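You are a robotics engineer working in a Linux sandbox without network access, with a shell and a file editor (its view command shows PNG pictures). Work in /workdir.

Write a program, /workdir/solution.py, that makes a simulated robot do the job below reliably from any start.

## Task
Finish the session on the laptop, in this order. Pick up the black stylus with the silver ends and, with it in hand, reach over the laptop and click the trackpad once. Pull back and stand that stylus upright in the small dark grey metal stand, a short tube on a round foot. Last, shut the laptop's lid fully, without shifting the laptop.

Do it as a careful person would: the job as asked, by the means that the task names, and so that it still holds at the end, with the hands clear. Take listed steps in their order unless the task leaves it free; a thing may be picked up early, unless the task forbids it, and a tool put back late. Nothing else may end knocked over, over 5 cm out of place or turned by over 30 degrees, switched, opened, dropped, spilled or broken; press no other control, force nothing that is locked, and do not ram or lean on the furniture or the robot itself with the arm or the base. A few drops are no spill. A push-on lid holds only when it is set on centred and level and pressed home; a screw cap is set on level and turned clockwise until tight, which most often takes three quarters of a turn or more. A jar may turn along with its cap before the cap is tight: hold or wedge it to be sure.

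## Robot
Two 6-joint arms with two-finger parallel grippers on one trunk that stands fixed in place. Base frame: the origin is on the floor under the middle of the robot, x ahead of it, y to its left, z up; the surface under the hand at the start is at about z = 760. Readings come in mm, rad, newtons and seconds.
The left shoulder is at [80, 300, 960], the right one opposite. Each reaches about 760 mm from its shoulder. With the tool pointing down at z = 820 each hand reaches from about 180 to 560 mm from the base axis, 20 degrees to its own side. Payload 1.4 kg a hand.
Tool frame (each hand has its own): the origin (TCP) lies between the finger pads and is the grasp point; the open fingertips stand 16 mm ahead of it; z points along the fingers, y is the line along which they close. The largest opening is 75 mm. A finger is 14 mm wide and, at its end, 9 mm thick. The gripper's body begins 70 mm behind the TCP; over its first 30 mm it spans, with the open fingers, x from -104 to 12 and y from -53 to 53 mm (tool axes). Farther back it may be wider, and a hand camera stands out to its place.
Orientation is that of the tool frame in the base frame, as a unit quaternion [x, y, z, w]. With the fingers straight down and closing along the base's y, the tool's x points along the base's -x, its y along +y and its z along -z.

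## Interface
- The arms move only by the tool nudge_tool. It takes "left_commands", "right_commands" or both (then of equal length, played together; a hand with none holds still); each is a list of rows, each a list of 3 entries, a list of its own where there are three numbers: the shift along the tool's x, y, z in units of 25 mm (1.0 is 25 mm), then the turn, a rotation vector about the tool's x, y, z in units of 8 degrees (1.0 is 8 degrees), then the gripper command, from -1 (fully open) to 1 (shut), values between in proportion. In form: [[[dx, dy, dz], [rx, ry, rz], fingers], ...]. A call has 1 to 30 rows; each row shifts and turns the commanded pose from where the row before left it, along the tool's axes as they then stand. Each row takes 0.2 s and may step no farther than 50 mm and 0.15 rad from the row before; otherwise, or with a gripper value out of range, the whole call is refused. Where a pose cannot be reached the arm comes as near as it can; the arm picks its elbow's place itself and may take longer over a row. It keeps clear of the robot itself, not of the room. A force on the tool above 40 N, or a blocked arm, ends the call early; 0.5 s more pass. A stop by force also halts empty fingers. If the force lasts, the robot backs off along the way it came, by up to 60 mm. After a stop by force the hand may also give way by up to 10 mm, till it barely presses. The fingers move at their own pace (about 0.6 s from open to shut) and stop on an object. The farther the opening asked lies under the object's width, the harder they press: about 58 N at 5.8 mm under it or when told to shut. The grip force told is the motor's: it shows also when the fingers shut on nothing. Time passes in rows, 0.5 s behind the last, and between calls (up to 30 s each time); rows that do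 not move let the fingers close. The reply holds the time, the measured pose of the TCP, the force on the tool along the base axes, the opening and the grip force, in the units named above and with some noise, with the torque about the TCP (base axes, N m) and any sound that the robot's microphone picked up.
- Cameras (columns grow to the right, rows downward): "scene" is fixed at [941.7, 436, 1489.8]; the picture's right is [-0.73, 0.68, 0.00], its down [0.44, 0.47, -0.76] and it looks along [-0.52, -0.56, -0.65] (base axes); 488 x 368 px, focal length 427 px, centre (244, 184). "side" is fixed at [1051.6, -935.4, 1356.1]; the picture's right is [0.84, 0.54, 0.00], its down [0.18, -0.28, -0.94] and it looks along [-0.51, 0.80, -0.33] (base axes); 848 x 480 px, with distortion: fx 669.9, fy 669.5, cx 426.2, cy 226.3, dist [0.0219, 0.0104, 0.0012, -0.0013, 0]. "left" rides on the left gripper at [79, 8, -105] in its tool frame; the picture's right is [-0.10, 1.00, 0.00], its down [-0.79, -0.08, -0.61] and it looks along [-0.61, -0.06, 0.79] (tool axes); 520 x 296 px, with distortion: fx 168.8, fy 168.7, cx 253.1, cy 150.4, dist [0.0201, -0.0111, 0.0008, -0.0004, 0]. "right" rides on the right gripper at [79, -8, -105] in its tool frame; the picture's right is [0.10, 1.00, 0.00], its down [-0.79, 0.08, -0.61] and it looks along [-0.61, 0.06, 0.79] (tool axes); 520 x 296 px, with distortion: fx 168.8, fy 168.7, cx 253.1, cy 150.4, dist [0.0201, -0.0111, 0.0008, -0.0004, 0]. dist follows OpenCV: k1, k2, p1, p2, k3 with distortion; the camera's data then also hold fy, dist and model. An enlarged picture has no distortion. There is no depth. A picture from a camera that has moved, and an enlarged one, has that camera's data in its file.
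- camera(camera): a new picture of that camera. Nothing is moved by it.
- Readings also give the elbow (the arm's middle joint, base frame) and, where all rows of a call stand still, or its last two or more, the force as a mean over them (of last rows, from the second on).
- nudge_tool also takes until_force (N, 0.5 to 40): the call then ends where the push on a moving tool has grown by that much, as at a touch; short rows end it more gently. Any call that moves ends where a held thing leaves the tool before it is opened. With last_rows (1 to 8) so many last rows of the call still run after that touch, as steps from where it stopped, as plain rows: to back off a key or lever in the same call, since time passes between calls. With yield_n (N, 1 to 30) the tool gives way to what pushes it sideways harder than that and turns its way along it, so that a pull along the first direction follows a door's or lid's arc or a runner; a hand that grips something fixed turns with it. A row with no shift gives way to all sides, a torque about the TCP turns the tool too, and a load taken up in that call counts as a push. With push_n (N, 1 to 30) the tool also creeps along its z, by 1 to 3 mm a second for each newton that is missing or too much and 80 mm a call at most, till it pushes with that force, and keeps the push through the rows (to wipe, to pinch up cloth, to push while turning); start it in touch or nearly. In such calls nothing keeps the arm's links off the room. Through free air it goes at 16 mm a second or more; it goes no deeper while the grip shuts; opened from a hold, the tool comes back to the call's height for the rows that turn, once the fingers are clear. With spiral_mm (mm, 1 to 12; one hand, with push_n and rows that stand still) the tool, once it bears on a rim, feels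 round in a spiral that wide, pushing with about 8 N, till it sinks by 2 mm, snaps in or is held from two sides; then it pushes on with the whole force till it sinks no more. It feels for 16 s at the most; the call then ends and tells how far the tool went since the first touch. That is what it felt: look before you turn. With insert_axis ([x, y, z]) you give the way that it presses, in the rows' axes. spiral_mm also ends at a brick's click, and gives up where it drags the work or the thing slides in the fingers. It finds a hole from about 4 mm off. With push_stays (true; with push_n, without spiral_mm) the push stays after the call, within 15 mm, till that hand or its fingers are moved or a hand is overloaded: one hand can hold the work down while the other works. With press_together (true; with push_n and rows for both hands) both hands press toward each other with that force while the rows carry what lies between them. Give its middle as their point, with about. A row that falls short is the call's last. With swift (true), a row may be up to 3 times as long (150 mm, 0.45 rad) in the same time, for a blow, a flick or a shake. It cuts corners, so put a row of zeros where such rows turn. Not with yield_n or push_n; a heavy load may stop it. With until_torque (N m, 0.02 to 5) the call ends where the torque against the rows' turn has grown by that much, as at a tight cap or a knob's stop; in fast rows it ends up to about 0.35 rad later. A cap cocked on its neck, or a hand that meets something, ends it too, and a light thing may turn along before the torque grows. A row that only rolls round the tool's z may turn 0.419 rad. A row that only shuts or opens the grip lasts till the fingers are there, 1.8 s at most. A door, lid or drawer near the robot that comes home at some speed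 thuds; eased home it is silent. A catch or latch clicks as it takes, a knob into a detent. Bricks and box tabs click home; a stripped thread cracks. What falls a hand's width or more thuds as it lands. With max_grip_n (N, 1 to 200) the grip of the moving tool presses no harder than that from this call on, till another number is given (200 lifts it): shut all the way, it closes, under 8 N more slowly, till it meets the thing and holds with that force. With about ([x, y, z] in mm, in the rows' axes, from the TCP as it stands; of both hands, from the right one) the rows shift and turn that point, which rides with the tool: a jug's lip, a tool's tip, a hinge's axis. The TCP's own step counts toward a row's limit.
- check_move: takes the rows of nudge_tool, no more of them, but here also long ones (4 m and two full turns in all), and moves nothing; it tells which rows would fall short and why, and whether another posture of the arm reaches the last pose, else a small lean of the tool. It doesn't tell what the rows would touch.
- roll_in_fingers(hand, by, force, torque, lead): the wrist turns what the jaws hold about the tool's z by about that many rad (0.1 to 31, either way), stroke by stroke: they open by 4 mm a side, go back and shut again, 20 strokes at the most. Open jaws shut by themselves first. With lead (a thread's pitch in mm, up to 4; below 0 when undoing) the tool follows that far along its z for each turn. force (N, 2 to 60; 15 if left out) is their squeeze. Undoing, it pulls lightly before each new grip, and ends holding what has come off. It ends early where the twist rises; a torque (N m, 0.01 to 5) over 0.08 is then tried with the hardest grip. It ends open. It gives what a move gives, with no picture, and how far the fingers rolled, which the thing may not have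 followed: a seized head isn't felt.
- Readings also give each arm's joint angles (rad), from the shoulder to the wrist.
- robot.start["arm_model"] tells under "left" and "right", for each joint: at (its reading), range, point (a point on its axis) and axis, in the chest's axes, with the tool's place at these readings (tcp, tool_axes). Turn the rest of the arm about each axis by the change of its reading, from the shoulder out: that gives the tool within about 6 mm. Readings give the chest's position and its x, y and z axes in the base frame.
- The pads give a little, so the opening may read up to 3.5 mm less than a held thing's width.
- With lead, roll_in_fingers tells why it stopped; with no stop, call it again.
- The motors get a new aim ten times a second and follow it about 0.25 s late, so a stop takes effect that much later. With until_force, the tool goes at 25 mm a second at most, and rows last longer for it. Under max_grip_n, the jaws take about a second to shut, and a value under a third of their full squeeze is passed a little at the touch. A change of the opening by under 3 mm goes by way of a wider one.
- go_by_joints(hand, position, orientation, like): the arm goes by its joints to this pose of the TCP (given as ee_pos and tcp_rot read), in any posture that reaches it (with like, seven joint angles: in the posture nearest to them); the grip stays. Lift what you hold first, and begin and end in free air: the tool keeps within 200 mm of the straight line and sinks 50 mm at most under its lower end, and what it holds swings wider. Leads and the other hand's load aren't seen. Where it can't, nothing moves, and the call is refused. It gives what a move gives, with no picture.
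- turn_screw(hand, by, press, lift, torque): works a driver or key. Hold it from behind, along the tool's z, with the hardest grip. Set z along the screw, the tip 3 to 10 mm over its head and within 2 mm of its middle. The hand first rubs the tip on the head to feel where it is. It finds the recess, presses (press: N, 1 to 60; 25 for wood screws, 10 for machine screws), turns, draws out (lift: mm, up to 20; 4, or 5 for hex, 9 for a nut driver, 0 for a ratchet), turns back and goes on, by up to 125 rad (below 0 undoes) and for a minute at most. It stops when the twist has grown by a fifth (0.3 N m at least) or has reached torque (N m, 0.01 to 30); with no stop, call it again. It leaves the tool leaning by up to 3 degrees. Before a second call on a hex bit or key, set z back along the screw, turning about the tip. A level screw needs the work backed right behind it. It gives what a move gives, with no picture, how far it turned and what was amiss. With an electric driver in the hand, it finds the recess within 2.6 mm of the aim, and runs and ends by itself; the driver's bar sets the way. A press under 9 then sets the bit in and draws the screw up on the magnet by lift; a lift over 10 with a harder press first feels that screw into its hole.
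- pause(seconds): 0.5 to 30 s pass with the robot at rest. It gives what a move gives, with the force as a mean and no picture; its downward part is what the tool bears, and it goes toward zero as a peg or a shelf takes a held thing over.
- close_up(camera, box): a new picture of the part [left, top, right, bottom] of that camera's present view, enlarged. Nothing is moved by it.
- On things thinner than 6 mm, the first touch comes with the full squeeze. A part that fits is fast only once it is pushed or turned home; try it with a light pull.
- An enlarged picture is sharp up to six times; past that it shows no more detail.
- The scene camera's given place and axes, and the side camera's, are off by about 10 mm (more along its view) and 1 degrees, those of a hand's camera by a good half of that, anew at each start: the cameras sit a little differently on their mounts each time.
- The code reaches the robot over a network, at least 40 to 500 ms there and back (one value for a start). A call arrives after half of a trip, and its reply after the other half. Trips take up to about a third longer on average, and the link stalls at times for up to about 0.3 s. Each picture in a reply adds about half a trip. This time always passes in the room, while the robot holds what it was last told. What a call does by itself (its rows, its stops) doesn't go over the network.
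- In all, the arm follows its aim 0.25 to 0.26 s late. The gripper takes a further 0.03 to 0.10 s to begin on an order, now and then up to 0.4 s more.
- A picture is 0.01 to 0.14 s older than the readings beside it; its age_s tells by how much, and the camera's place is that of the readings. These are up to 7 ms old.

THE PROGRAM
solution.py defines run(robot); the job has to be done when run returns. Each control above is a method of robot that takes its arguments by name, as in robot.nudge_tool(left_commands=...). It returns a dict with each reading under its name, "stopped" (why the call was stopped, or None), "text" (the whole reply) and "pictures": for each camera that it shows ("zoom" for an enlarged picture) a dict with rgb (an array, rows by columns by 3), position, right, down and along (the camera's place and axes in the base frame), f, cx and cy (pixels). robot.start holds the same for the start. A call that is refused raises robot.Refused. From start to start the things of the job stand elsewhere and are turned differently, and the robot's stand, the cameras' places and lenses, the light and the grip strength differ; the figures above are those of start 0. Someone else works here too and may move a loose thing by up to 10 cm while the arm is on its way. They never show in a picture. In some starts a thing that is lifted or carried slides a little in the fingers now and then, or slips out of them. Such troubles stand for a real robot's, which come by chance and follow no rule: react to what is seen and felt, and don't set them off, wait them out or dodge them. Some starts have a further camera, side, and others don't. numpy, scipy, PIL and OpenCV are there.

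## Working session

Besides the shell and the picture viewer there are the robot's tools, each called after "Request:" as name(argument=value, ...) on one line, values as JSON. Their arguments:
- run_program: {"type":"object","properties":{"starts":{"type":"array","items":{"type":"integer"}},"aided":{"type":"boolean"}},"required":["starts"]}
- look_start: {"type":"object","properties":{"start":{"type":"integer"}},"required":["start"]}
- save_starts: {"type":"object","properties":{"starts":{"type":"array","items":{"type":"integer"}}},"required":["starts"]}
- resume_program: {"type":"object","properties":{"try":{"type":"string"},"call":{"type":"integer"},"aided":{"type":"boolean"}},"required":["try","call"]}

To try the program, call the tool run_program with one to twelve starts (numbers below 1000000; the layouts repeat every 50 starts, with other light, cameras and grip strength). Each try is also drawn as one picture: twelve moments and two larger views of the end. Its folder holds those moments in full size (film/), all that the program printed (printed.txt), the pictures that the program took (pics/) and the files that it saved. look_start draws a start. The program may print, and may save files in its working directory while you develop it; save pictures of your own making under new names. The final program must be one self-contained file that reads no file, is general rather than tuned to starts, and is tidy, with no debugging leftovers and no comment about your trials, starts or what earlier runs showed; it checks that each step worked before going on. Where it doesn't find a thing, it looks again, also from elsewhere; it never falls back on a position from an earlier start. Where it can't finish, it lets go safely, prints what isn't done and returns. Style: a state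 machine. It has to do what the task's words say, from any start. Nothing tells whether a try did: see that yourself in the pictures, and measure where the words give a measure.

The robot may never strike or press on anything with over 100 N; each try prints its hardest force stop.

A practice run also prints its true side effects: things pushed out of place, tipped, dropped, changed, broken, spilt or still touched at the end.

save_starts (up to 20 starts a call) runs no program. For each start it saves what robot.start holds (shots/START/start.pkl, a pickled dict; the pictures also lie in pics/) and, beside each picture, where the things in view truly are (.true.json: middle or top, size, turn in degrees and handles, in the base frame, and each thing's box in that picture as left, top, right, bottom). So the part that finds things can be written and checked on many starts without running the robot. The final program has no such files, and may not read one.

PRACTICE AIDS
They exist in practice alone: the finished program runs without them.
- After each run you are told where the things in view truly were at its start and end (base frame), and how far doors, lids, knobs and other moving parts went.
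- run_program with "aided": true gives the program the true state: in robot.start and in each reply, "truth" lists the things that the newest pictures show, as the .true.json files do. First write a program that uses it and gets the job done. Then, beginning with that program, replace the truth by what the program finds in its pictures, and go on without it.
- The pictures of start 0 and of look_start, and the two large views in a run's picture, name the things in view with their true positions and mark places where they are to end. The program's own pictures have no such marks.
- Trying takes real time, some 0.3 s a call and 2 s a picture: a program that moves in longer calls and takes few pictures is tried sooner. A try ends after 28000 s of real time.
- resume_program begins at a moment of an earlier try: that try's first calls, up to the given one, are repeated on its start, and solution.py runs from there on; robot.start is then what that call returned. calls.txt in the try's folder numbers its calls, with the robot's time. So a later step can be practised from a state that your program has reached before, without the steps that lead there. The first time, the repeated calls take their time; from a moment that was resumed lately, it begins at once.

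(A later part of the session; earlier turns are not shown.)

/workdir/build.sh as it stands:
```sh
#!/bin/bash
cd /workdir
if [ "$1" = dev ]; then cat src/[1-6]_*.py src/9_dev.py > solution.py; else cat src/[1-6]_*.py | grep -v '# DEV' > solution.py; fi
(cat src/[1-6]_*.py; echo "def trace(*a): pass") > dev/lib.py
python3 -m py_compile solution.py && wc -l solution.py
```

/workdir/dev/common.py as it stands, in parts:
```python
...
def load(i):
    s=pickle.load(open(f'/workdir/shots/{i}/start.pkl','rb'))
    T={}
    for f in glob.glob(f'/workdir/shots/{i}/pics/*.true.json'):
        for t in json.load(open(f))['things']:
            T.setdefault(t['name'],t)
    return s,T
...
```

```bash
cd /workdir; cat src/4_arm.py; cat src/9_dev.py
```

```text
# ---------------------------------------------------------------- the arms

WRIST = np.array([-44.0, 0.0, -166.4])
SHOULDER_OFFSET, UPPER_ARM, FOREARM, WRIST_LINK, ELBOW_BEND = 20.0, 264.0, 252.2, 73.9, 0.24
JOINTS_LOW = np.array([-2.5, -1.53, 0.4, -1.536, -1.536, -2.06])
JOINTS_HIGH = np.array([2.5, 2.05, 3.05, 1.536, 1.536, 2.06])
JOINT_STIFFNESS = np.array([80, 80, 80, 10, 10, 10]) * 1000.0
JOINT_PLAY = np.array([0.015, 0.05, 0.035, 0.035, 0.03, 0.03])
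FINGERTIP, WIDE_OPEN, RUN_UP = 16.0, 75.0, 36.0


class Setback(Exception):
    """A step did not work out; the state machine decides how to go on."""


def skeleton(joints, base):
    """The elbow, the fourth joint, the wrist's middle, the fifth joint's axis and the tool's pose."""
    out = heading(joints[0])
    side = np.array([-out[1], out[0], 0.0])

    def leaning(angle):
        return np.sin(angle) * out + np.cos(angle) * UP

    elbow = base + SHOULDER_OFFSET * out + UPPER_ARM * leaning(joints[1])
    fourth = elbow + FOREARM * leaning(joints[1] + joints[2] - ELBOW_BEND)
    link, fifth = leaning(joints[1:4].sum()), leaning(joints[1:4].sum() + np.pi / 2)
    wrist = fourth + WRIST_LINK * link
    z = np.cos(joints[4]) * link + np.sin(joints[4]) * side
    y = np.cos(joints[4]) * side - np.sin(joints[4]) * link
    cos, sin = np.cos(joints[5]), np.sin(joints[5])
    axes = np.column_stack([cos * fifth + sin * y, cos * y - sin * fifth, z])
    return elbow, fourth, wrist, fifth, frame(axes, wrist - axes @ WRIST)


def tool_pose(joints, base):
    return skeleton(joints, base)[-1]


def solve_joints(pose, base):
    """Joint angles, elbow up, for this tool pose; out of reach, the elbow comes out straight."""
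    wrist, x, z = apply(pose, WRIST) - base, pose[:3, 0], pose[:3, 2]
    out = heading(yaw_of(wrist))
    side = np.array([-out[1], out[0], 0.0])
    pitch, swing = np.arctan2(z @ out, z[2]) % (2 * np.pi), np.arcsin(np.clip(z @ side, -1, 1))
    link, fifth = np.sin(pitch) * out + np.cos(pitch) * UP, np.cos(pitch) * out - np.sin(pitch) * UP
    roll = np.arctan2(x @ (np.cos(swing) * side - np.sin(swing) * link), x @ fifth)
    fourth = wrist - WRIST_LINK * link - SHOULDER_OFFSET * out
    bend = np.arccos(np.clip((fourth @ fourth - UPPER_ARM ** 2 - FOREARM ** 2) / (2 * UPPER_ARM * FOREARM), -1, 1))
    shoulder = (np.arctan2(fourth @ out, fourth[2])
                - np.arctan2(FOREARM * np.sin(bend), UPPER_ARM + FOREARM * np.cos(bend)))
    return np.array([yaw_of(wrist), shoulder, bend + ELBOW_BEND, pitch - shoulder - bend - ELBOW_BEND, swing, roll])


class Arm:
    """One arm with its gripper and camera. Its poses are corrected for the joints' offsets."""

    def __init__(self, robot, side):
        self.robot, self.side = robot, side
        points = np.array(robot.start["arm_model"][side]["point"]) + robot.start["chest position"]
        self.base = np.array([points[0, 0], points[0, 1], points[1, 2]])
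        self.offsets = np.zeros(6)
        self.take(robot.start)
        self.aim = self.read_joints
        self.mount = inverse(self.pose) @ camera_pose(robot.start["pictures"][side])
        self.lens = robot.start["pictures"][side]
        self.grip = -1.0
        self.clicks = 0

    def take(self, reply):
        """Takes over this arm's readings from a reply."""
        turn, place, opening = (reply[f"{self.side}_{name}"] for name in ("tcp_rot", "ee_pos", "opening"))
        self.read_joints = self.solve(frame(Rotation.from_quat(turn).as_matrix(), place))
        self.opening = float(opening)
        self.force = np.array(reply[f"{self.side}_contact_force"], float)  # DEV

    def ask(self, control, **arguments):
        try:
            return control(**arguments)
        except self.robot.Refused as refusal:
            raise Setback(f"the robot refused: {refusal}") from refusal

    @property
    def joints(self):
        return self.read_joints + self.offsets

    @property
    def pose(self):
        return tool_pose(self.joints, self.base)

    def solve(self, pose):
        return solve_joints(pose, self.base)

    def leeway(self, pose):
        """How far the joint nearest to its limit stays from it at this pose."""
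        joints = self.solve(pose) - self.offsets
        return min(np.min(joints - JOINTS_LOW), np.min(JOINTS_HIGH - joints))

    # Motion. The joints are soft, so the aim (what they are told) differs from where they are.

    def play(self, rows):
        for first in range(0, len(rows), 30):
            reply = self.ask(self.robot.nudge_tool, **{f"{self.side}_commands": rows[first:first + 30]})
            self.take(reply)
            self.aim = self.read_joints
            self.clicks += sum(line.count("click") for line in reply["text"].splitlines() if "heard" in line)
            if reply["stopped"]:
                raise Setback(reply["stopped"])

    def follow(self, path, step, loaded=False):
        """Leads the aim through these joint vectors, by at most step mm a row.

        In free air the next move is reckoned from where the arm has got to. Under load it is
        reckoned from the aim, so that the push is known and can be taken back.
        """
        rows, aim = [], self.aim
        for joints in path:
            start, aim = aim, np.clip(joints - self.offsets, JOINTS_LOW - 0.05, JOINTS_HIGH)
            for count in itertools.count(1):
                poses = [tool_pose(between, self.base) for between in np.linspace(start, aim, count + 1)]
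                moves = [inverse(a) @ b for a, b in zip(poses, poses[1:])]
                if all(np.linalg.norm(move[:3, 3]) <= step and np.trace(move[:3, :3]) >= 1 + 2 * np.cos(0.12)
                       for move in moves):
                    break
            rows += [[(move[:3, 3] / 25).tolist(), (turn_of(move[:3, :3]) / (8 * DEGREE)).tolist(), self.grip]
                     for move in moves]
        self.play(rows)
        if loaded:
            self.aim = aim

    def straight(self, target, step=15, loaded=False):
        start = self.pose
        shift, turn = target[:3, 3] - start[:3, 3], turn_of(target[:3, :3] @ start[:3, :3].T)
        count = int(max(np.linalg.norm(shift) / step, np.linalg.norm(turn) / 0.1)) + 1
        poses = [frame(rotation(turn * part) @ start[:3, :3], start[:3, 3] + shift * part)
                 for part in np.arange(1, count + 1) / count]
        self.follow([self.solve(pose) for pose in poses], 1.5 * step, loaded)

    def settle(self, origin, target, point, within, tries=3):
        """Comes down from origin onto target until this point of the tool is that near its place.

        A joint sticks until its aim has crossed its play. So each try takes a run-up, and friction
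        then holds all joints back just as it will in the downward move that follows.
        """
        goal = self.solve(target)
        back = self.solve(origin) - goal
        run_up = goal + np.copysign(np.maximum(np.abs(back), JOINT_PLAY), back)
        for _ in range(tries):
            shoulder_first = self.joints + np.minimum(run_up - self.joints, 0) * [0, 1, 0, 0, 0, 0]
            self.follow([shoulder_first, run_up, goal + 0.6 * back, goal + 0.3 * back, goal], 8)
            trace(None, "settle", apply(self.pose, point) - apply(target, point), (self.joints - goal) / DEGREE * 10)  # DEV
            if np.linalg.norm(apply(self.pose, point) - apply(target, point)) < within:
                break

    def deflection(self, joints, point, force):
        """How far the aim must lie beyond these joint angles for a tool point to exert this force."""
        place = apply(tool_pose(joints, self.base), point)
        levers = np.array([apply(tool_pose(joints + 1e-4 * axis, self.base), point) - place for axis in np.eye(6)])
        return levers @ force / 1e-4 / JOINT_STIFFNESS

    def fingers(self, opening, pace=WIDE_OPEN):
        """Sets the fingers' opening, by at most pace mm a row, while the arm holds still."""
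        steps = np.linspace(self.opening, opening, int(abs(opening - self.opening) / pace) + 2)[1:]
        grips = np.clip(1 - 2 * np.r_[steps, [opening] * 3] / WIDE_OPEN, -1, 1).tolist()
        self.grip = grips[-1]
        self.play([[[0, 0, 0], [0, 0, 0], grip] for grip in grips])

    # Seeing.

    def view_of(self, picture, mask=True):
        pose, half = self.pose, self.opening / 2
        view = View(picture, pose @ self.mount)
        if mask:
            for side in (1, -1):
                tip = corners((-6, 7), (side * (half - 1), side * (half + 6)), [FINGERTIP + 2])
                root = corners((-45, 12), (side * (half - 1), side * (half + 30)), [-48])
                view.hide(apply(pose, np.vstack([tip, root])))
            view.hide(apply(pose, corners((-104, 12), (-half - 40, half + 40), (-100, -48))))
        return view

    def look(self, points=None, mask=True):
        """A new picture: the whole view, or a close-up that takes in these points."""
        if points is None:
            picture = self.ask(self.robot.camera, camera=self.side)["pictures"][self.side]
        else:
            whole = self.view_of(self.lens, mask=False)
            pixels = whole.project(points)
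            low, high = np.clip(pixels.min(0), 0, whole.size), np.clip(pixels.max(0), 0, whole.size)
            half = whole.size / 2 * np.clip(np.max((high - low) / whole.size), 1 / 6, 0.98)
            middle = np.clip((low + high) / 2, half, whole.size - half)
            box = np.round(np.r_[middle - half, middle + half]).astype(int).tolist()
            picture = self.ask(self.robot.close_up, camera=self.side, box=box)["pictures"]["zoom"]
        return self.view_of(picture, mask)

    def calibrate_mount(self):
        """Finds how the camera sits on the hand from the open fingers; tells whether it did."""
        pose = self.pose
        view = self.look(apply(pose, corners([0], (-66, 66), (-35, 38))), mask=False)
        guesses = [shifted(pose, depth * unit(pose[:3, 3] - view.eye)) for depth in (-12, 0, 12)]
        fit = max((Fit(view, fingers_outline, slide_onto(view, fingers_outline, guess, 18, gap=2.0),
                       [7, 7, 7, 0.01, 0.01, 0.01], (5, 4, 3, 2, 1, 0.7)) for guess in guesses),
                  key=lambda fit: fit.support)
        if fit.good(0.7, 0.7):
            self.mount = inverse(fit.pose) @ view.pose
        trace(None, "mount", fit.support, fit.seen, self.mount[:3, 3])  # DEV
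        return fit.good(0.7, 0.7)

    def calibrate_joints(self, sightings):
        """Finds the joints' offsets that make the laptop lie level and in one place in all sightings.

        A sighting is the joint readings and the laptop's pose in the camera. Returns its true pose.
        """
        def misses(x):
            errors = [inverse(on_table(*x[6:])) @ tool_pose(joints + x[:6], self.base) @ self.mount @ seen
                      for joints, seen in sightings]
            return np.concatenate([x[:6] / [0.001, 0.01, 0.01, 0.05, 0.05, 0.05]]
                                  + [np.r_[error[:3, 3] / 4, turn_of(error[:3, :3]) / 0.008] for error in errors])

        rough = tool_pose(sightings[0][0], self.base) @ self.mount @ sightings[0][1]
        x = least_squares(misses, np.r_[np.zeros(6), rough[:2, 3], yaw_of(rough[:3, 0])],
                          x_scale=[0.01] * 6 + [5, 5, 0.01]).x
        self.offsets = x[:6]
        return on_table(*x[6:])




# ---- development tracing
import pickle, traceback, time
TRUTH = {}
class Tap:
    def __init__(s, robot):
        s.r, s.start, s.Refused, s.n, s.log, s.job = robot, robot.start, robot.Refused, 0, [], None
        s.state = ''; s.moves = []; s.reads = []; s.out = open('trace.txt', 'w'); s.eat(robot.start)
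    def eat(s, r):
        s.last = r if 'clock' in r else s.last
        for t in r.get('truth', []):
            if 'key' not in t['name']: TRUTH.setdefault(t['name'], {}).update(t)
    def __getattr__(s, name):
        def call(**k):
            r = getattr(s.r, name)(**k); s.n += 1; s.eat(r)
            extra = [l for l in r['text'].split('\n') if not l.startswith(('left', 'right', 'chest', 'clock', 'truth', 'stop'))]
            if name == 'nudge_tool' and (extra or r['stopped']): s.say('   TEXT', r['stopped'], ' | '.join(extra)[:300])
            if name == 'nudge_tool' and s.job is not None:
                s.reads.append(dict(n=s.n, state=s.state, held=s.job.held, offsets=s.job.left.offsets, stylus=[t for t in r.get('truth', []) if t['name'] == 'stylus'], **{k: v for k, v in r.items() if k.startswith(('left', 'right', 'clock'))}))
            if name in ('camera', 'close_up'):
                j = s.job; a = j.right if k['camera'] == 'right' else j.left
                s.log.append(dict(n=s.n, cam=k['camera'], pic=list(r['pictures'].values())[0], state=getattr(s, 'state', ''),
                    T=a.pose, mount=a.mount, open=a.opening, held=j.held, desk=dict(vars(j.desk)), offsets=a.offsets, joints=a.joints,
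                    truth={k: dict(v) for k, v in TRUTH.items()}))
            return r
        return call
    def say(s, *a):
        def f(v):
            if isinstance(v, np.ndarray): return '[' + ' '.join('%.1f' % x for x in v.ravel()) + ']'
            return '%.2f' % v if isinstance(v, (float, np.floating)) else str(v)
        print(s.n, 'p%d' % (len(s.log) - 1), *map(f, a), file=s.out, flush=True)
def true_stylus():
    t = TRUTH.get('stylus')
    if not t: return np.zeros(3), UP
    tl, yw = t['tilt'] * DEGREE, t['yaw'] * DEGREE
    return np.array(t['centre'], float), np.cos(tl) * heading(yw) + np.sin(tl) * UP
def trace(job, tag, *v):
    job = TAP.job; L, R, say = job.left, job.right, TAP.say
    c, ax = true_stylus(); sd = TRUTH.get('stylus stand', {}); top = np.array([*sd.get('top', sd.get('centre', [0, 0]))[:2], 810.])
    if tag == 'STATE': TAP.state = v[0]; say('==', v[0], 't=%.0f' % TAP.last.get('clock', 0))
    elif tag == 'laptop' and v[0] is not None:
        p = TRUTH.get('laptop lid', {}).get('pivot', [0, 0, 0]); say(tag, 'err', v[0][:3, 3] - [p[0], p[1], 760], 'rot', turn_of(v[0][:3, :3]) / DEGREE, *v[1:])
    elif tag == 'stylus' and v[0] is not None:
        say(tag, middle_of(v[0]), 'err', middle_of(v[0]) - c, 'yaw', (yaw_of(v[0][:3, 2]) - yaw_of(ax)) / DEGREE, 'tilt', np.arcsin(v[0][2, 2]) / DEGREE, *v[1:])
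    elif tag == 'stand' and v[0] is not None:
        say(tag, 'err', apply(v[0], 50 * UP) - top, 'rot', turn_of(v[0][:3, :3]) / DEGREE, *v[1:])
    elif tag == 'held':
        h = v[0]; w = L.pose @ h
        say(tag, 'tip', h[:3, 3], 'pinch', h[2, 3] - h[0, 3] / h[0, 2] * h[2, 2], -h[0, 3] / h[0, 2], 'lean', np.arctan2(-h[2, 2], -h[0, 2]) / DEGREE, 'err', middle_of(w) - c, 'open', L.opening, *v[1:])
    elif tag in ('tip', 'press'):
        say(tag, *v, 'tip', apply(L.pose, job.held[:3, 3]), 'true', c - 61 * ax, 'F', L.force, 'pad', TRUTH.get('trackpad', {}).get('now'), 'dq', (L.aim - L.read_joints) / DEGREE)
    elif tag in ('miss', 'lag'):
        say(tag, *v, 'true', c - 61 * ax - top, 'st', top[:2])
    elif tag == 'lid':
        t = TRUTH.get('laptop lid', {}); say(tag, *v, 'at', R.pose[:3, 3], 'F', R.force, 'true', t.get('now'), t.get('pivot'))
    elif tag == 'prehook':
        f = Fit(R.look(), laptop_outline, job.desk.laptop, [15, 15, 15, 0.04, 0.04, 0.04, .02], (20, 14, 9, 5, 3, 2), job.desk.opened, deck(-80, 0))
        say(tag, f.support, f.seen, apply(f.pose @ lid_frame(f.extra), (-224, -70, 11)) - apply(job.desk.lid, (-224, -70, 11)))
    elif tag == 'moved': TAP.moves.append(v)
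    elif tag == 'scene':
        for cam in ('scene', 'side'):
            if cam not in TAP.start['pictures']: continue
            w = View(TAP.start['pictures'][cam]); half = w.size / 12 * (1.3 if cam == 'scene' else 1); u = np.clip(w.project(top + 5 * UP), half, w.size - half)
            view = View(TAP.close_up(camera=cam, box=np.round(np.r_[u - half, u + half]).astype(int).tolist())['pictures']['zoom'])
            g = on_table(*top[:2]); f = Fit(view, stand_outline, slide_onto(view, stand_outline, g, 45), [8, 8, 8, .005, .005, 1e-4], (3, 2, 1.5, 1, .7), pivot=UP * 50)
            exp = shifted(L.pose @ job.held, apply(f.pose, 50 * UP) - apply(job.desk.stand, 50 * UP))
            h = Fit(view, lambda e, b: held_outline(e, b)[:-7], exp, [4, 4, 4, .03, .03, 1e-4], (5, 3, 2, 1.2, .8), 0.1, pivot=15 * UP)
            right = unit(np.cross(top - view.eye, UP)); d = (h.pose[:3, 3] - exp[:3, 3]) @ right; c = right @ heading(v[0])
            say('cross', cam, 'depth err %.2f' % (-d / c), 'cos %.2f' % c, f.support, h.support)
    elif tag == 'down': say(tag, *v, 'F', L.force, 'z', L.pose[2, 3])
    else: say(tag, *v)
# Self-made upsets, to exercise the recovery code: start number -> kind.
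UPSETS = {}
def upset(job, kind):
    done = []
    def before(name, state, act):
        inner = getattr(job, name)
        def wrapped(*a, **k):
            if not done and TAP.state == state: done.append(1); TAP.say('UPSET', kind); act()
            return inner(*a, **k)
        setattr(job, name, wrapped)
    def drop(): job.left.fingers(20); job.left.fingers(0)
    def wrong(name, shift): setattr(job.desk, name, shifted(getattr(job.desk, name), shift))
    if kind == 'drop_pad': before('measure_held', 'click', drop)
    if kind == 'drop_lift': before('measure_held', 'pick_up', drop)
    if kind == 'drop_near': before('measure_held', 'stow', drop)
    if kind == 'drop_hover': before('lower_in', 'stow', drop)
    if kind == 'repeat':
        inner = job.lower_in
        def again(yaw):
            for k in range(7):
                if k % 2: wrong('stand', 2.3 * heading(k * 2.4))
                TAP.say('REPEAT', k); inner(yaw); job.sight_mouth(fit_filled_mouth, support=.2)
                job.left.straight(shifted(job.left.pose, 70 * UP)); job.hover(yaw)
            inner(yaw)
        job.lower_in = again
    if kind == 'stand_off': before('approach_stand', 'stow', lambda: wrong('stand', [-40, 70, 0]))
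def run(robot):
    global TAP
    TAP = Tap(robot)
    try:
        import os, re
        TAP.job = Job(TAP); TAP.say('cwd', os.getcwd()); number = re.findall(r'start(\d+)', os.getcwd())
        if number and int(number[-1]) in UPSETS: upset(TAP.job, UPSETS[int(number[-1])])
        TAP.job.run()
    except Exception:
        print(traceback.format_exc()[-900:])
    finally:
        for l in TAP.log: l['pic'] = dict(l['pic'])
        pickle.dump(TAP.moves, open('moves.pkl', 'wb')); pickle.dump(TAP.reads, open('reads.pkl', 'wb'))
        pickle.dump(TAP.log, open('log.pkl', 'wb'))
```

```bash
cd /workdir; ls runs/028_start110; python3 - <<'E'
import pickle
L=pickle.load(open('runs/028_start110/log.pkl','rb'))
print(type(L),len(L))
print(type(L[0]), L[0].keys() if hasattr(L[0],'keys') else len(L[0]))
E
```

```text
calls.txt
film
film.png
log.pkl
moves.pkl
pics
printed.txt
reads.pkl
solution.py
trace.txt
<class 'list'> 46
<class 'dict'> dict_keys(['n', 'cam', 'pic', 'state', 'T', 'mount', 'open', 'held', 'desk', 'offsets', 'joints', 'truth'])
```

```bash
cd /workdir; ./build.sh dev
```

```text
1571 solution.py
```

Request:
run_program(starts=[100,101,103,104,105,106,108,113,114,117,119,120], aided=true)

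```text
start 100: the program ran to its end; ended at 250 s after 127 calls; force stops 0; side effects: none; picture: runs/029_start100/film.png
truly, at the start (base frame, mm): stylus middle [434.0, 238.0, 765.0], turned -169.0 degrees; trackpad middle [485.0, -150.0, 768.0], slid to -0.0 (shut 0.0, open 1.0); stylus stand top [728.0, 62.0, 768.0], turned 97.0 degrees; laptop lid middle [677.0, -150.0, 880.0], turned to 95.7 degrees (shut 0.0, open 105.0); down arrow key middle [542.0, -260.0, 771.0], slid to -0.0 (shut 0.0, open 1.0); left arrow key middle [542.0, -240.0, 771.0], slid to -0.0 (shut 0.0, open 1.0); up arrow key middle [551.0, -260.0, 771.0], slid to -0.0 (shut 0.0, open 1.0); right ctrl key middle [547.0, -221.0, 771.0], slid to -0.0 (shut 0.0, open 1.0); right shift key middle [566.0, -267.0, 771.0], slid to -0.0 (shut 0.0, open 1.0); menu key middle [547.0, -202.0, 771.0], slid to -0.0 (shut 0.0, open 1.0); slash key middle [566.0, -236.0, 771.0], slid to -0.0 (shut 0.0, open 1.0); full stop key middle [566.0, -217.0, 771.0], slid to -0.0 (shut 0.0, open 1.0); enter key middle [585.0, -271.0, 772.0], slid to -0.0 (shut 0.0, open 1.0); right alt key middle [547.0, -183.0, 771.0], slid to -0.0 (shut 0.0, open 1.0); quote key middle [585.0, -245.0, 772.0], slid to -0.0 (shut 0.0, open 1.0); comma key middle [566.0, -198.0, 771.0], slid to -0.0 (shut 0.0, open 1.0)
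truly, at the end (base frame, mm): stylus middle [726.0, 63.0, 829.0], turned -168.0 degrees; trackpad middle [485.0, -150.0, 768.0], slid to -0.0 (shut 0.0, open 1.0); stylus stand top [728.0, 62.0, 768.0], turned 97.0 degrees; laptop lid middle [548.0, -150.0, 774.0], turned to -0.0 degrees (shut 0.0, open 105.0); down arrow key middle [542.0, -260.0, 771.0], slid to -0.0 (shut 0.0, open 1.0); left arrow key middle [542.0, -240.0, 771.0], slid to -0.0 (shut 0.0, open 1.0); right shift key middle [566.0, -267.0, 771.0], slid to -0.0 (shut 0.0, open 1.0); right ctrl key middle [547.0, -221.0, 771.0], slid to -0.0 (shut 0.0, open 1.0); menu key middle [547.0, -202.0, 771.0], slid to -0.0 (shut 0.0, open 1.0); slash key middle [566.0, -236.0, 771.0], slid to -0.0 (shut 0.0, open 1.0); enter key middle [585.0, -271.0, 772.0], slid to -0.0 (shut 0.0, open 1.0); full stop key middle [566.0, -217.0, 771.0], slid to -0.0 (shut 0.0, open 1.0); right alt key middle [547.0, -183.0, 771.0], slid to -0.0 (shut 0.0, open 1.0); quote key middle [585.0, -245.0, 772.0], slid to -0.0 (shut 0.0, open 1.0); comma key middle [566.0, -198.0, 771.0], slid to -0.0 (shut 0.0, open 1.0); semicolon key middle [585.0, -226.0, 772.0], slid to -0.0 (shut 0.0, open 1.0)
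truly, parts that move: trackpad slides from 0 (shut) to 1 (open) mm: -0 at the start, -0 to 0.6 on the way, -0 at the end; laptop lid turns from 0 (shut) to 105 (open) degrees: 95.7 at the start, -0 to 95.7 on the way, -0 at the end; down arrow key slides from 0 (shut) to 1 (open) mm: -0 at the start, -0 to -0 on the way, -0 at the end; left arrow key slides from 0 (shut) to 1 (open) mm: -0 at the start, -0 to -0 on the way, -0 at the end; up arrow key slides from 0 (shut) to 1 (open) mm: -0 at the start, -0 to -0 on the way, -0 at the end; right ctrl key slides from 0 (shut) to 1 (open) mm: -0 at the start, -0 to -0 on the way, -0 at the end; right shift key slides from 0 (shut) to 1 (open) mm: -0 at the start, -0 to -0 on the way, -0 at the end; menu key slides from 0 (shut) to 1 (open) mm: -0 at the start, -0 to -0 on the way, -0 at the end
Done.

start 101: the program ran to its end; ended at 211 s after 119 calls; force stops 0; side effects: none; picture: runs/029_start101/film.png
truly, at the start (base frame, mm): stylus middle [433.0, 195.0, 765.0], turned 79.0 degrees; trackpad middle [485.0, -50.0, 768.0], slid to -0.0 (shut 0.0, open 1.0); stylus stand top [649.0, 261.0, 768.0], turned 120.0 degrees; laptop lid middle [677.0, -50.0, 880.0], turned to 95.7 degrees (shut 0.0, open 105.0); down arrow key middle [542.0, -160.0, 771.0], slid to -0.0 (shut 0.0, open 1.0); up arrow key middle [551.0, -160.0, 771.0], slid to -0.0 (shut 0.0, open 1.0); right shift key middle [566.0, -167.0, 771.0], slid to -0.0 (shut 0.0, open 1.0); left arrow key middle [542.0, -140.0, 771.0], slid to -0.0 (shut 0.0, open 1.0); enter key middle [585.0, -171.0, 772.0], slid to -0.0 (shut 0.0, open 1.0); right ctrl key middle [547.0, -121.0, 771.0], slid to -0.0 (shut 0.0, open 1.0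); slash key middle [566.0, -136.0, 771.0], slid to -0.0 (shut 0.0, open 1.0); quote key middle [585.0, -145.0, 772.0], slid to -0.0 (shut 0.0, open 1.0); menu key middle [547.0, -102.0, 771.0], slid to -0.0 (shut 0.0, open 1.0); full stop key middle [566.0, -117.0, 771.0], slid to -0.0 (shut 0.0, open 1.0); right bracket key middle [604.0, -160.0, 772.0], slid to -0.0 (shut 0.0, open 1.0); stylus stand middle [649.0, 261.0, 785.0], turned 120.0 degrees
truly, at the end (base frame, mm): stylus middle [651.0, 261.0, 829.0], turned -24.0 degrees; trackpad middle [485.0, -50.0, 768.0], slid to -0.0 (shut 0.0, open 1.0); stylus stand top [648.0, 261.0, 768.0], turned 120.0 degrees; laptop lid middle [548.0, -50.0, 774.0], turned to -0.0 degrees (shut 0.0, open 105.0); right arrow key middle [542.0, -179.0, 771.0], slid to -0.0 (shut 0.0, open 1.0); down arrow key middle [542.0, -160.0, 771.0], slid to -0.0 (shut 0.0, open 1.0); up arrow key middle [551.0, -160.0, 771.0], slid to -0.0 (shut 0.0, open 1.0); left arrow key middle [542.0, -140.0, 771.0], slid to -0.0 (shut 0.0, open 1.0); right shift key middle [566.0, -167.0, 771.0], slid to -0.0 (shut 0.0, open 1.0); right ctrl key middle [547.0, -121.0, 771.0], slid to -0.0 (shut 0.0, open 1.0); enter key middle [585.0, -171.0, 772.0], slid to -0.0 (shut 0.0, open 1.0); slash key middle [566.0, -136.0, 771.0], slid to -0.0 (shut 0.0, open 1.0); memory card middle [611.0, -208.0, 769.0], turned 0.0 degrees; backslash key middle [604.0, -179.0, 772.0], slid to -0.0 (shut 0.0, open 1.0); menu key middle [547.0, -102.0, 771.0], slid to -0.0 (shut 0.0, open 1.0); quote key middle [585.0, -145.0, 772.0], slid to -0.0 (shut 0.0, open 1.0)
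truly, parts that move: trackpad slides from 0 (shut) to 1 (open) mm: -0 at the start, -0 to 0.6 on the way, -0 at the end; laptop lid turns from 0 (shut) to 105 (open) degrees: 95.7 at the start, -0 to 95.7 on the way, -0 at the end; down arrow key slides from 0 (shut) to 1 (open) mm: -0 at the start, -0 to -0 on the way, -0 at the end; up arrow key slides from 0 (shut) to 1 (open) mm: -0 at the start, -0 to -0 on the way, -0 at the end; right shift key slides from 0 (shut) to 1 (open) mm: -0 at the start, -0 to -0 on the way, -0 at the end; left arrow key slides from 0 (shut) to 1 (open) mm: -0 at the start, -0 to -0 on the way, -0 at the end; enter key slides from 0 (shut) to 1 (open) mm: -0 at the start, -0 to -0 on the way, -0 at the end; right ctrl key slides from 0 (shut) to 1 (open) mm: -0 at the start, -0 to -0 on the way, -0 at the end
shut_lid: the laptop may have been moved
Done.

start 103: the program ran to its end; ended at 260 s after 141 calls; force stops 0; side effects: none; picture: runs/029_start103/film.png
truly, at the start (base frame, mm): stylus middle [586.0, 99.0, 765.0], turned 15.0 degrees; trackpad middle [485.0, -100.0, 768.0], slid to -0.0 (shut 0.0, open 1.0); stylus stand top [744.0, 209.0, 768.0], turned -82.0 degrees; laptop lid middle [677.0, -100.0, 880.0], turned to 95.7 degrees (shut 0.0, open 105.0); right shift key middle [566.0, -217.0, 771.0], slid to -0.0 (shut 0.0, open 1.0); right ctrl key middle [547.0, -171.0, 771.0], slid to -0.0 (shut 0.0, open 1.0); enter key middle [585.0, -221.0, 772.0], slid to -0.0 (shut 0.0, open 1.0); menu key middle [547.0, -152.0, 771.0], slid to -0.0 (shut 0.0, open 1.0); backslash key middle [604.0, -229.0, 772.0], slid to -0.0 (shut 0.0, open 1.0); memory card middle [612.0, -258.0, 769.0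], turned 0.0 degrees; right bracket key middle [604.0, -210.0, 772.0], slid to -0.0 (shut 0.0, open 1.0); right alt key middle [547.0, -133.0, 771.0], slid to -0.0 (shut 0.0, open 1.0); backspace key middle [624.0, -224.0, 773.0], slid to -0.0 (shut 0.0, open 1.0); letter m key middle [566.0, -129.0, 771.0], slid to -0.0 (shut 0.0, open 1.0); letter n key middle [566.0, -110.0, 771.0], slid to -0.0 (shut 0.0, open 1.0); laptop middle [550.0, -100.0, 767.0], turned -90.0 degrees
truly, at the end (base frame, mm): stylus middle [742.0, 209.0, 829.0], turned -138.0 degrees; trackpad middle [485.0, -100.0, 768.0], slid to -0.0 (shut 0.0, open 1.0); stylus stand top [744.0, 209.0, 768.0], turned -81.0 degrees; laptop lid middle [548.0, -100.0, 774.0], turned to -0.0 degrees (shut 0.0, open 105.0); down arrow key middle [542.0, -210.0, 771.0], slid to -0.0 (shut 0.0, open 1.0); left arrow key middle [542.0, -190.0, 771.0], slid to -0.0 (shut 0.0, open 1.0); right shift key middle [566.0, -217.0, 771.0], slid to -0.0 (shut 0.0, open 1.0); right ctrl key middle [547.0, -171.0, 771.0], slid to -0.0 (shut 0.0, open 1.0); enter key middle [585.0, -221.0, 772.0], slid to -0.0 (shut 0.0, open 1.0); slash key middle [566.0, -186.0, 771.0], slid to -0.0 (shut 0.0, open 1.0); menu key middle [547.0, -152.0, 771.0], slid to -0.0 (shut 0.0, open 1.0); full stop key middle [566.0, -167.0, 771.0], slid to -0.0 (shut 0.0, open 1.0); quote key middle [585.0, -195.0, 772.0], slid to -0.0 (shut 0.0, open 1.0); backslash key middle [604.0, -229.0, 772.0], slid to -0.0 (shut 0.0, open 1.0); memory card middle [611.0, -258.0, 769.0], turned 0.0 degrees; right alt key middle [547.0, -133.0, 771.0], slid to -0.0 (shut 0.0, open 1.0)
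truly, parts that move: trackpad slides from 0 (shut) to 1 (open) mm: -0 at the start, -0 to 0.6 on the way, -0 at the end; laptop lid turns from 0 (shut) to 105 (open) degrees: 95.7 at the start, -0 to 95.7 on the way, -0 at the end; right shift key slides from 0 (shut) to 1 (open) mm: -0 at the start, -0 to -0 on the way, -0 at the end; right ctrl key slides from 0 (shut) to 1 (open) mm: -0 at the start, -0 to -0 on the way, -0 at the end; enter key slides from 0 (shut) to 1 (open) mm: -0 at the start, -0 to -0 on the way, -0 at the end; menu key slides from 0 (shut) to 1 (open) mm: -0 at the start, -0 to -0 on the way, -0 at the end; backslash key slides from 0 (shut) to 1 (open) mm: -0 at the start, -0 to -0 on the way, -0 at the end; right bracket key slides from 0 (shut) to 1 (open) mm: -0 at the start, -0 to -0 on the way, -0 at the end
shut_lid: the laptop may have been moved
Done.

start 104: the program ran to its end; ended at 151 s after 97 calls; force stops 0; side effects: none; picture: runs/029_start104/film.png
truly, at the start (base frame, mm): stylus middle [428.0, 366.0, 765.0], turned -104.0 degrees; trackpad middle [385.0, -50.0, 768.0], slid to -0.0 (shut 0.0, open 1.0); stylus stand top [544.0, 241.0, 768.0], turned 84.0 degrees; laptop lid middle [577.0, -50.0, 880.0], turned to 95.7 degrees (shut 0.0, open 105.0); right arrow key middle [442.0, -179.0, 771.0], slid to -0.0 (shut 0.0, open 1.0); down arrow key middle [442.0, -160.0, 771.0], slid to -0.0 (shut 0.0, open 1.0); right shift key middle [466.0, -167.0, 771.0], slid to -0.0 (shut 0.0, open 1.0); up arrow key middle [451.0, -160.0, 771.0], slid to -0.0 (shut 0.0, open 1.0); enter key middle [485.0, -171.0, 772.0], slid to -0.0 (shut 0.0, open 1.0); stylus stand middle [544.0, 241.0,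 785.0], turned 84.0 degrees; backslash key middle [504.0, -179.0, 772.0], slid to -0.0 (shut 0.0, open 1.0); left arrow key middle [442.0, -140.0, 771.0], slid to -0.0 (shut 0.0, open 1.0); right bracket key middle [504.0, -160.0, 772.0], slid to -0.0 (shut 0.0, open 1.0); backspace key middle [524.0, -174.0, 773.0], slid to -0.0 (shut 0.0, open 1.0); quote key middle [485.0, -145.0, 772.0], slid to -0.0 (shut 0.0, open 1.0); slash key middle [466.0, -136.0, 771.0], slid to -0.0 (shut 0.0, open 1.0)
truly, at the end (base frame, mm): stylus middle [543.0, 241.0, 829.0], turned -123.0 degrees; trackpad middle [385.0, -50.0, 768.0], slid to -0.0 (shut 0.0, open 1.0); stylus stand top [544.0, 241.0, 768.0], turned 84.0 degrees; laptop lid middle [448.0, -50.0, 774.0], turned to -0.0 degrees (shut 0.0, open 105.0); down arrow key middle [442.0, -160.0, 771.0], slid to -0.0 (shut 0.0, open 1.0); right shift key middle [466.0, -167.0, 771.0], slid to -0.0 (shut 0.0, open 1.0); memory card middle [511.0, -208.0, 769.0], turned 0.0 degrees; enter key middle [485.0, -171.0, 772.0], slid to -0.0 (shut 0.0, open 1.0); left arrow key middle [442.0, -140.0, 771.0], slid to -0.0 (shut 0.0, open 1.0); backslash key middle [504.0, -179.0, 772.0], slid to -0.0 (shut 0.0, open 1.0); slash key middle [466.0, -136.0, 771.0], slid to -0.0 (shut 0.0, open 1.0); right ctrl key middle [447.0, -121.0, 771.0], slid to -0.0 (shut 0.0, open 1.0); flash drive middle [538.0, -211.0, 769.0], turned 0.0 degrees; quote key middle [485.0, -145.0, 772.0], slid to -0.0 (shut 0.0, open 1.0); right bracket key middle [504.0, -160.0, 772.0], slid to -0.0 (shut 0.0, open 1.0); stylus stand middle [544.0, 241.0, 785.0], turned 84.0 degrees
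truly, parts that move: trackpad slides from 0 (shut) to 1 (open) mm: -0 at the start, -0 to 0.6 on the way, -0 at the end; laptop lid turns from 0 (shut) to 105 (open) degrees: 95.7 at the start, -0 to 95.7 on the way, -0 at the end; right arrow key slides from 0 (shut) to 1 (open) mm: -0 at the start, -0 to -0 on the way, -0 at the end; down arrow key slides from 0 (shut) to 1 (open) mm: -0 at the start, -0 to -0 on the way, -0 at the end; right shift key slides from 0 (shut) to 1 (open) mm: -0 at the start, -0 to -0 on the way, -0 at the end; up arrow key slides from 0 (shut) to 1 (open) mm: -0 at the start, -0 to -0 on the way, -0 at the end; enter key slides from 0 (shut) to 1 (open) mm: -0 at the start, -0 to -0 on the way, -0 at the end; backslash key slides from 0 (shut) to 1 (open) mm: -0 at the start, -0 to -0 on the way, -0 at the end
Done.

start 105: the program ran to its end; ended at 186 s after 101 calls; force stops 0; side effects: none; picture: runs/029_start105/film.png
truly, at the start (base frame, mm): stylus middle [443.0, 322.0, 765.0], turned 74.0 degrees; trackpad middle [435.0, -100.0, 768.0], slid to -0.0 (shut 0.0, open 1.0); stylus stand top [551.0, 308.0, 768.0], turned -62.0 degrees; laptop lid middle [627.0, -100.0, 880.0], turned to 95.7 degrees (shut 0.0, open 105.0); right arrow key middle [492.0, -229.0, 771.0], slid to -0.0 (shut 0.0, open 1.0); down arrow key middle [492.0, -210.0, 771.0], slid to -0.0 (shut 0.0, open 1.0); up arrow key middle [501.0, -210.0, 771.0], slid to -0.0 (shut 0.0, open 1.0); right shift key middle [516.0, -217.0, 771.0], slid to -0.0 (shut 0.0, open 1.0); left arrow key middle [492.0, -190.0, 771.0], slid to -0.0 (shut 0.0, open 1.0); stylus stand middle [551.0, 308.0, 785.0], turned -62.0 degrees; enter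 key middle [535.0, -221.0, 772.0], slid to -0.0 (shut 0.0, open 1.0); right ctrl key middle [497.0, -171.0, 771.0], slid to -0.0 (shut 0.0, open 1.0); slash key middle [516.0, -186.0, 771.0], slid to -0.0 (shut 0.0, open 1.0); memory card middle [562.0, -258.0, 769.0], turned 0.0 degrees; backslash key middle [554.0, -229.0, 772.0], slid to -0.0 (shut 0.0, open 1.0); quote key middle [535.0, -195.0, 772.0], slid to -0.0 (shut 0.0, open 1.0)
truly, at the end (base frame, mm): stylus middle [549.0, 313.0, 829.0], turned 114.0 degrees; trackpad middle [435.0, -100.0, 768.0], slid to -0.0 (shut 0.0, open 1.0); stylus stand top [551.0, 308.0, 768.0], turned -62.0 degrees; laptop lid middle [498.0, -100.0, 774.0], turned to -0.0 degrees (shut 0.0, open 105.0); stylus stand middle [551.0, 308.0, 785.0], turned -62.0 degrees; down arrow key middle [492.0, -210.0, 771.0], slid to -0.0 (shut 0.0, open 1.0); left arrow key middle [492.0, -190.0, 771.0], slid to -0.0 (shut 0.0, open 1.0); right shift key middle [516.0, -217.0, 771.0], slid to -0.0 (shut 0.0, open 1.0); right ctrl key middle [497.0, -171.0, 771.0], slid to -0.0 (shut 0.0, open 1.0); enter key middle [535.0, -221.0, 772.0], slid to -0.0 (shut 0.0, open 1.0); slash key middle [516.0, -186.0, 771.0], slid to -0.0 (shut 0.0, open 1.0); menu key middle [497.0, -152.0, 771.0], slid to -0.0 (shut 0.0, open 1.0); quote key middle [535.0, -195.0, 772.0], slid to -0.0 (shut 0.0, open 1.0); full stop key middle [516.0, -167.0, 771.0], slid to -0.0 (shut 0.0, open 1.0); memory card middle [561.0, -258.0, 769.0], turned 0.0 degrees; right alt key middle [497.0, -133.0, 771.0], slid to -0.0 (shut 0.0, open 1.0)
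truly, parts that move: trackpad slides from 0 (shut) to 1 (open) mm: -0 at the start, -0 to 0.6 on the way, -0 at the end; laptop lid turns from 0 (shut) to 105 (open) degrees: 95.7 at the start, -0 to 95.7 on the way, -0 at the end; right arrow key slides from 0 (shut) to 1 (open) mm: -0 at the start, -0 to -0 on the way, -0 at the end; down arrow key slides from 0 (shut) to 1 (open) mm: -0 at the start, -0 to -0 on the way, -0 at the end; up arrow key slides from 0 (shut) to 1 (open) mm: -0 at the start, -0 to -0 on the way, -0 at the end; right shift key slides from 0 (shut) to 1 (open) mm: -0 at the start, -0 to -0 on the way, -0 at the end; left arrow key slides from 0 (shut) to 1 (open) mm: -0 at the start, -0 to -0 on the way, -0 at the end; enter key slides from 0 (shut) to 1 (open) mm: -0 at the start, -0 to -0 on the way, -0 at the end
Done.

start 106: the program ran to its end; ended at 166 s after 104 calls; force stops 0; side effects: none; picture: runs/029_start106/film.png
truly, at the start (base frame, mm): stylus middle [512.0, 157.0, 765.0], turned -126.0 degrees; trackpad middle [485.0, -100.0, 768.0], slid to -0.0 (shut 0.0, open 1.0); stylus stand top [576.0, 269.0, 768.0], turned 160.0 degrees; laptop lid middle [677.0, -100.0, 880.0], turned to 95.7 degrees (shut 0.0, open 105.0); stylus stand middle [576.0, 269.0, 785.0], turned 160.0 degrees; right shift key middle [566.0, -217.0, 771.0], slid to -0.0 (shut 0.0, open 1.0); right ctrl key middle [547.0, -171.0, 771.0], slid to -0.0 (shut 0.0, open 1.0); enter key middle [585.0, -221.0, 772.0], slid to -0.0 (shut 0.0, open 1.0); slash key middle [566.0, -186.0, 771.0], slid to -0.0 (shut 0.0, open 1.0); menu key middle [547.0, -152.0, 771.0], slid to -0.0 (shut 0.0, open 1.0); quote key middle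 [585.0, -195.0, 772.0], slid to -0.0 (shut 0.0, open 1.0); full stop key middle [566.0, -167.0, 771.0], slid to -0.0 (shut 0.0, open 1.0); backslash key middle [604.0, -229.0, 772.0], slid to -0.0 (shut 0.0, open 1.0); memory card middle [612.0, -258.0, 769.0], turned 0.0 degrees; right alt key middle [547.0, -133.0, 771.0], slid to -0.0 (shut 0.0, open 1.0); semicolon key middle [585.0, -176.0, 772.0], slid to -0.0 (shut 0.0, open 1.0)
truly, at the end (base frame, mm): stylus middle [577.0, 274.0, 829.0], turned 64.0 degrees; trackpad middle [485.0, -100.0, 768.0], slid to -0.0 (shut 0.0, open 1.0); stylus stand top [576.0, 269.0, 768.0], turned 160.0 degrees; laptop lid middle [548.0, -100.0, 774.0], turned to -0.0 degrees (shut 0.0, open 105.0); stylus stand middle [576.0, 269.0, 785.0], turned 160.0 degrees; right arrow key middle [542.0, -229.0, 771.0], slid to -0.0 (shut 0.0, open 1.0); down arrow key middle [542.0, -210.0, 771.0], slid to -0.0 (shut 0.0, open 1.0); up arrow key middle [551.0, -210.0, 771.0], slid to -0.0 (shut 0.0, open 1.0); left arrow key middle [542.0, -190.0, 771.0], slid to -0.0 (shut 0.0, open 1.0); right shift key middle [566.0, -217.0, 771.0], slid to -0.0 (shut 0.0, open 1.0); right ctrl key middle [547.0, -171.0, 771.0], slid to -0.0 (shut 0.0, open 1.0); enter key middle [585.0, -221.0, 772.0], slid to -0.0 (shut 0.0, open 1.0); slash key middle [566.0, -186.0, 771.0], slid to -0.0 (shut 0.0, open 1.0); menu key middle [547.0, -152.0, 771.0], slid to -0.0 (shut 0.0, open 1.0); full stop key middle [566.0, -167.0, 771.0], slid to -0.0 (shut 0.0, open 1.0); quote key middle [585.0, -195.0, 772.0], slid to -0.0 (shut 0.0, open 1.0)
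truly, parts that move: trackpad slides from 0 (shut) to 1 (open) mm: -0 at the start, -0 to 0.6 on the way, -0 at the end; laptop lid turns from 0 (shut) to 105 (open) degrees: 95.7 at the start, -0 to 95.7 on the way, -0 at the end; right shift key slides from 0 (shut) to 1 (open) mm: -0 at the start, -0 to -0 on the way, -0 at the end; right ctrl key slides from 0 (shut) to 1 (open) mm: -0 at the start, -0 to -0 on the way, -0 at the end; enter key slides from 0 (shut) to 1 (open) mm: -0 at the start, -0 to -0 on the way, -0 at the end; slash key slides from 0 (shut) to 1 (open) mm: -0 at the start, -0 to -0 on the way, -0 at the end; menu key slides from 0 (shut) to 1 (open) mm: -0 at the start, -0 to -0 on the way, -0 at the end; quote key slides from 0 (shut) to 1 (open) mm: -0 at the start, -0 to -0 on the way, -0 at the end
Done.

start 108: the program ran to its end; ended at 166 s after 98 calls; force stops 0; side effects: none; picture: runs/029_start108/film.png
truly, at the start (base frame, mm): stylus middle [321.0, 193.0, 765.0], turned 28.0 degrees; trackpad middle [435.0, -150.0, 768.0], slid to -0.0 (shut 0.0, open 1.0); stylus stand top [556.0, 243.0, 768.0], turned -82.0 degrees; laptop lid middle [627.0, -150.0, 880.0], turned to 95.7 degrees (shut 0.0, open 105.0); left arrow key middle [492.0, -240.0, 771.0], slid to -0.0 (shut 0.0, open 1.0); right shift key middle [516.0, -267.0, 771.0], slid to -0.0 (shut 0.0, open 1.0); right ctrl key middle [497.0, -221.0, 771.0], slid to -0.0 (shut 0.0, open 1.0); slash key middle [516.0, -236.0, 771.0], slid to -0.0 (shut 0.0, open 1.0); enter key middle [535.0, -271.0, 772.0], slid to -0.0 (shut 0.0, open 1.0); menu key middle [497.0, -202.0, 771.0], slid to -0.0 (shut 0.0, open 1.0); full stop key middle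 [516.0, -217.0, 771.0], slid to -0.0 (shut 0.0, open 1.0); quote key middle [535.0, -245.0, 772.0], slid to -0.0 (shut 0.0, open 1.0); right alt key middle [497.0, -183.0, 771.0], slid to -0.0 (shut 0.0, open 1.0); semicolon key middle [535.0, -226.0, 772.0], slid to -0.0 (shut 0.0, open 1.0); backslash key middle [554.0, -279.0, 772.0], slid to -0.0 (shut 0.0, open 1.0); comma key middle [516.0, -198.0, 771.0], slid to -0.0 (shut 0.0, open 1.0)
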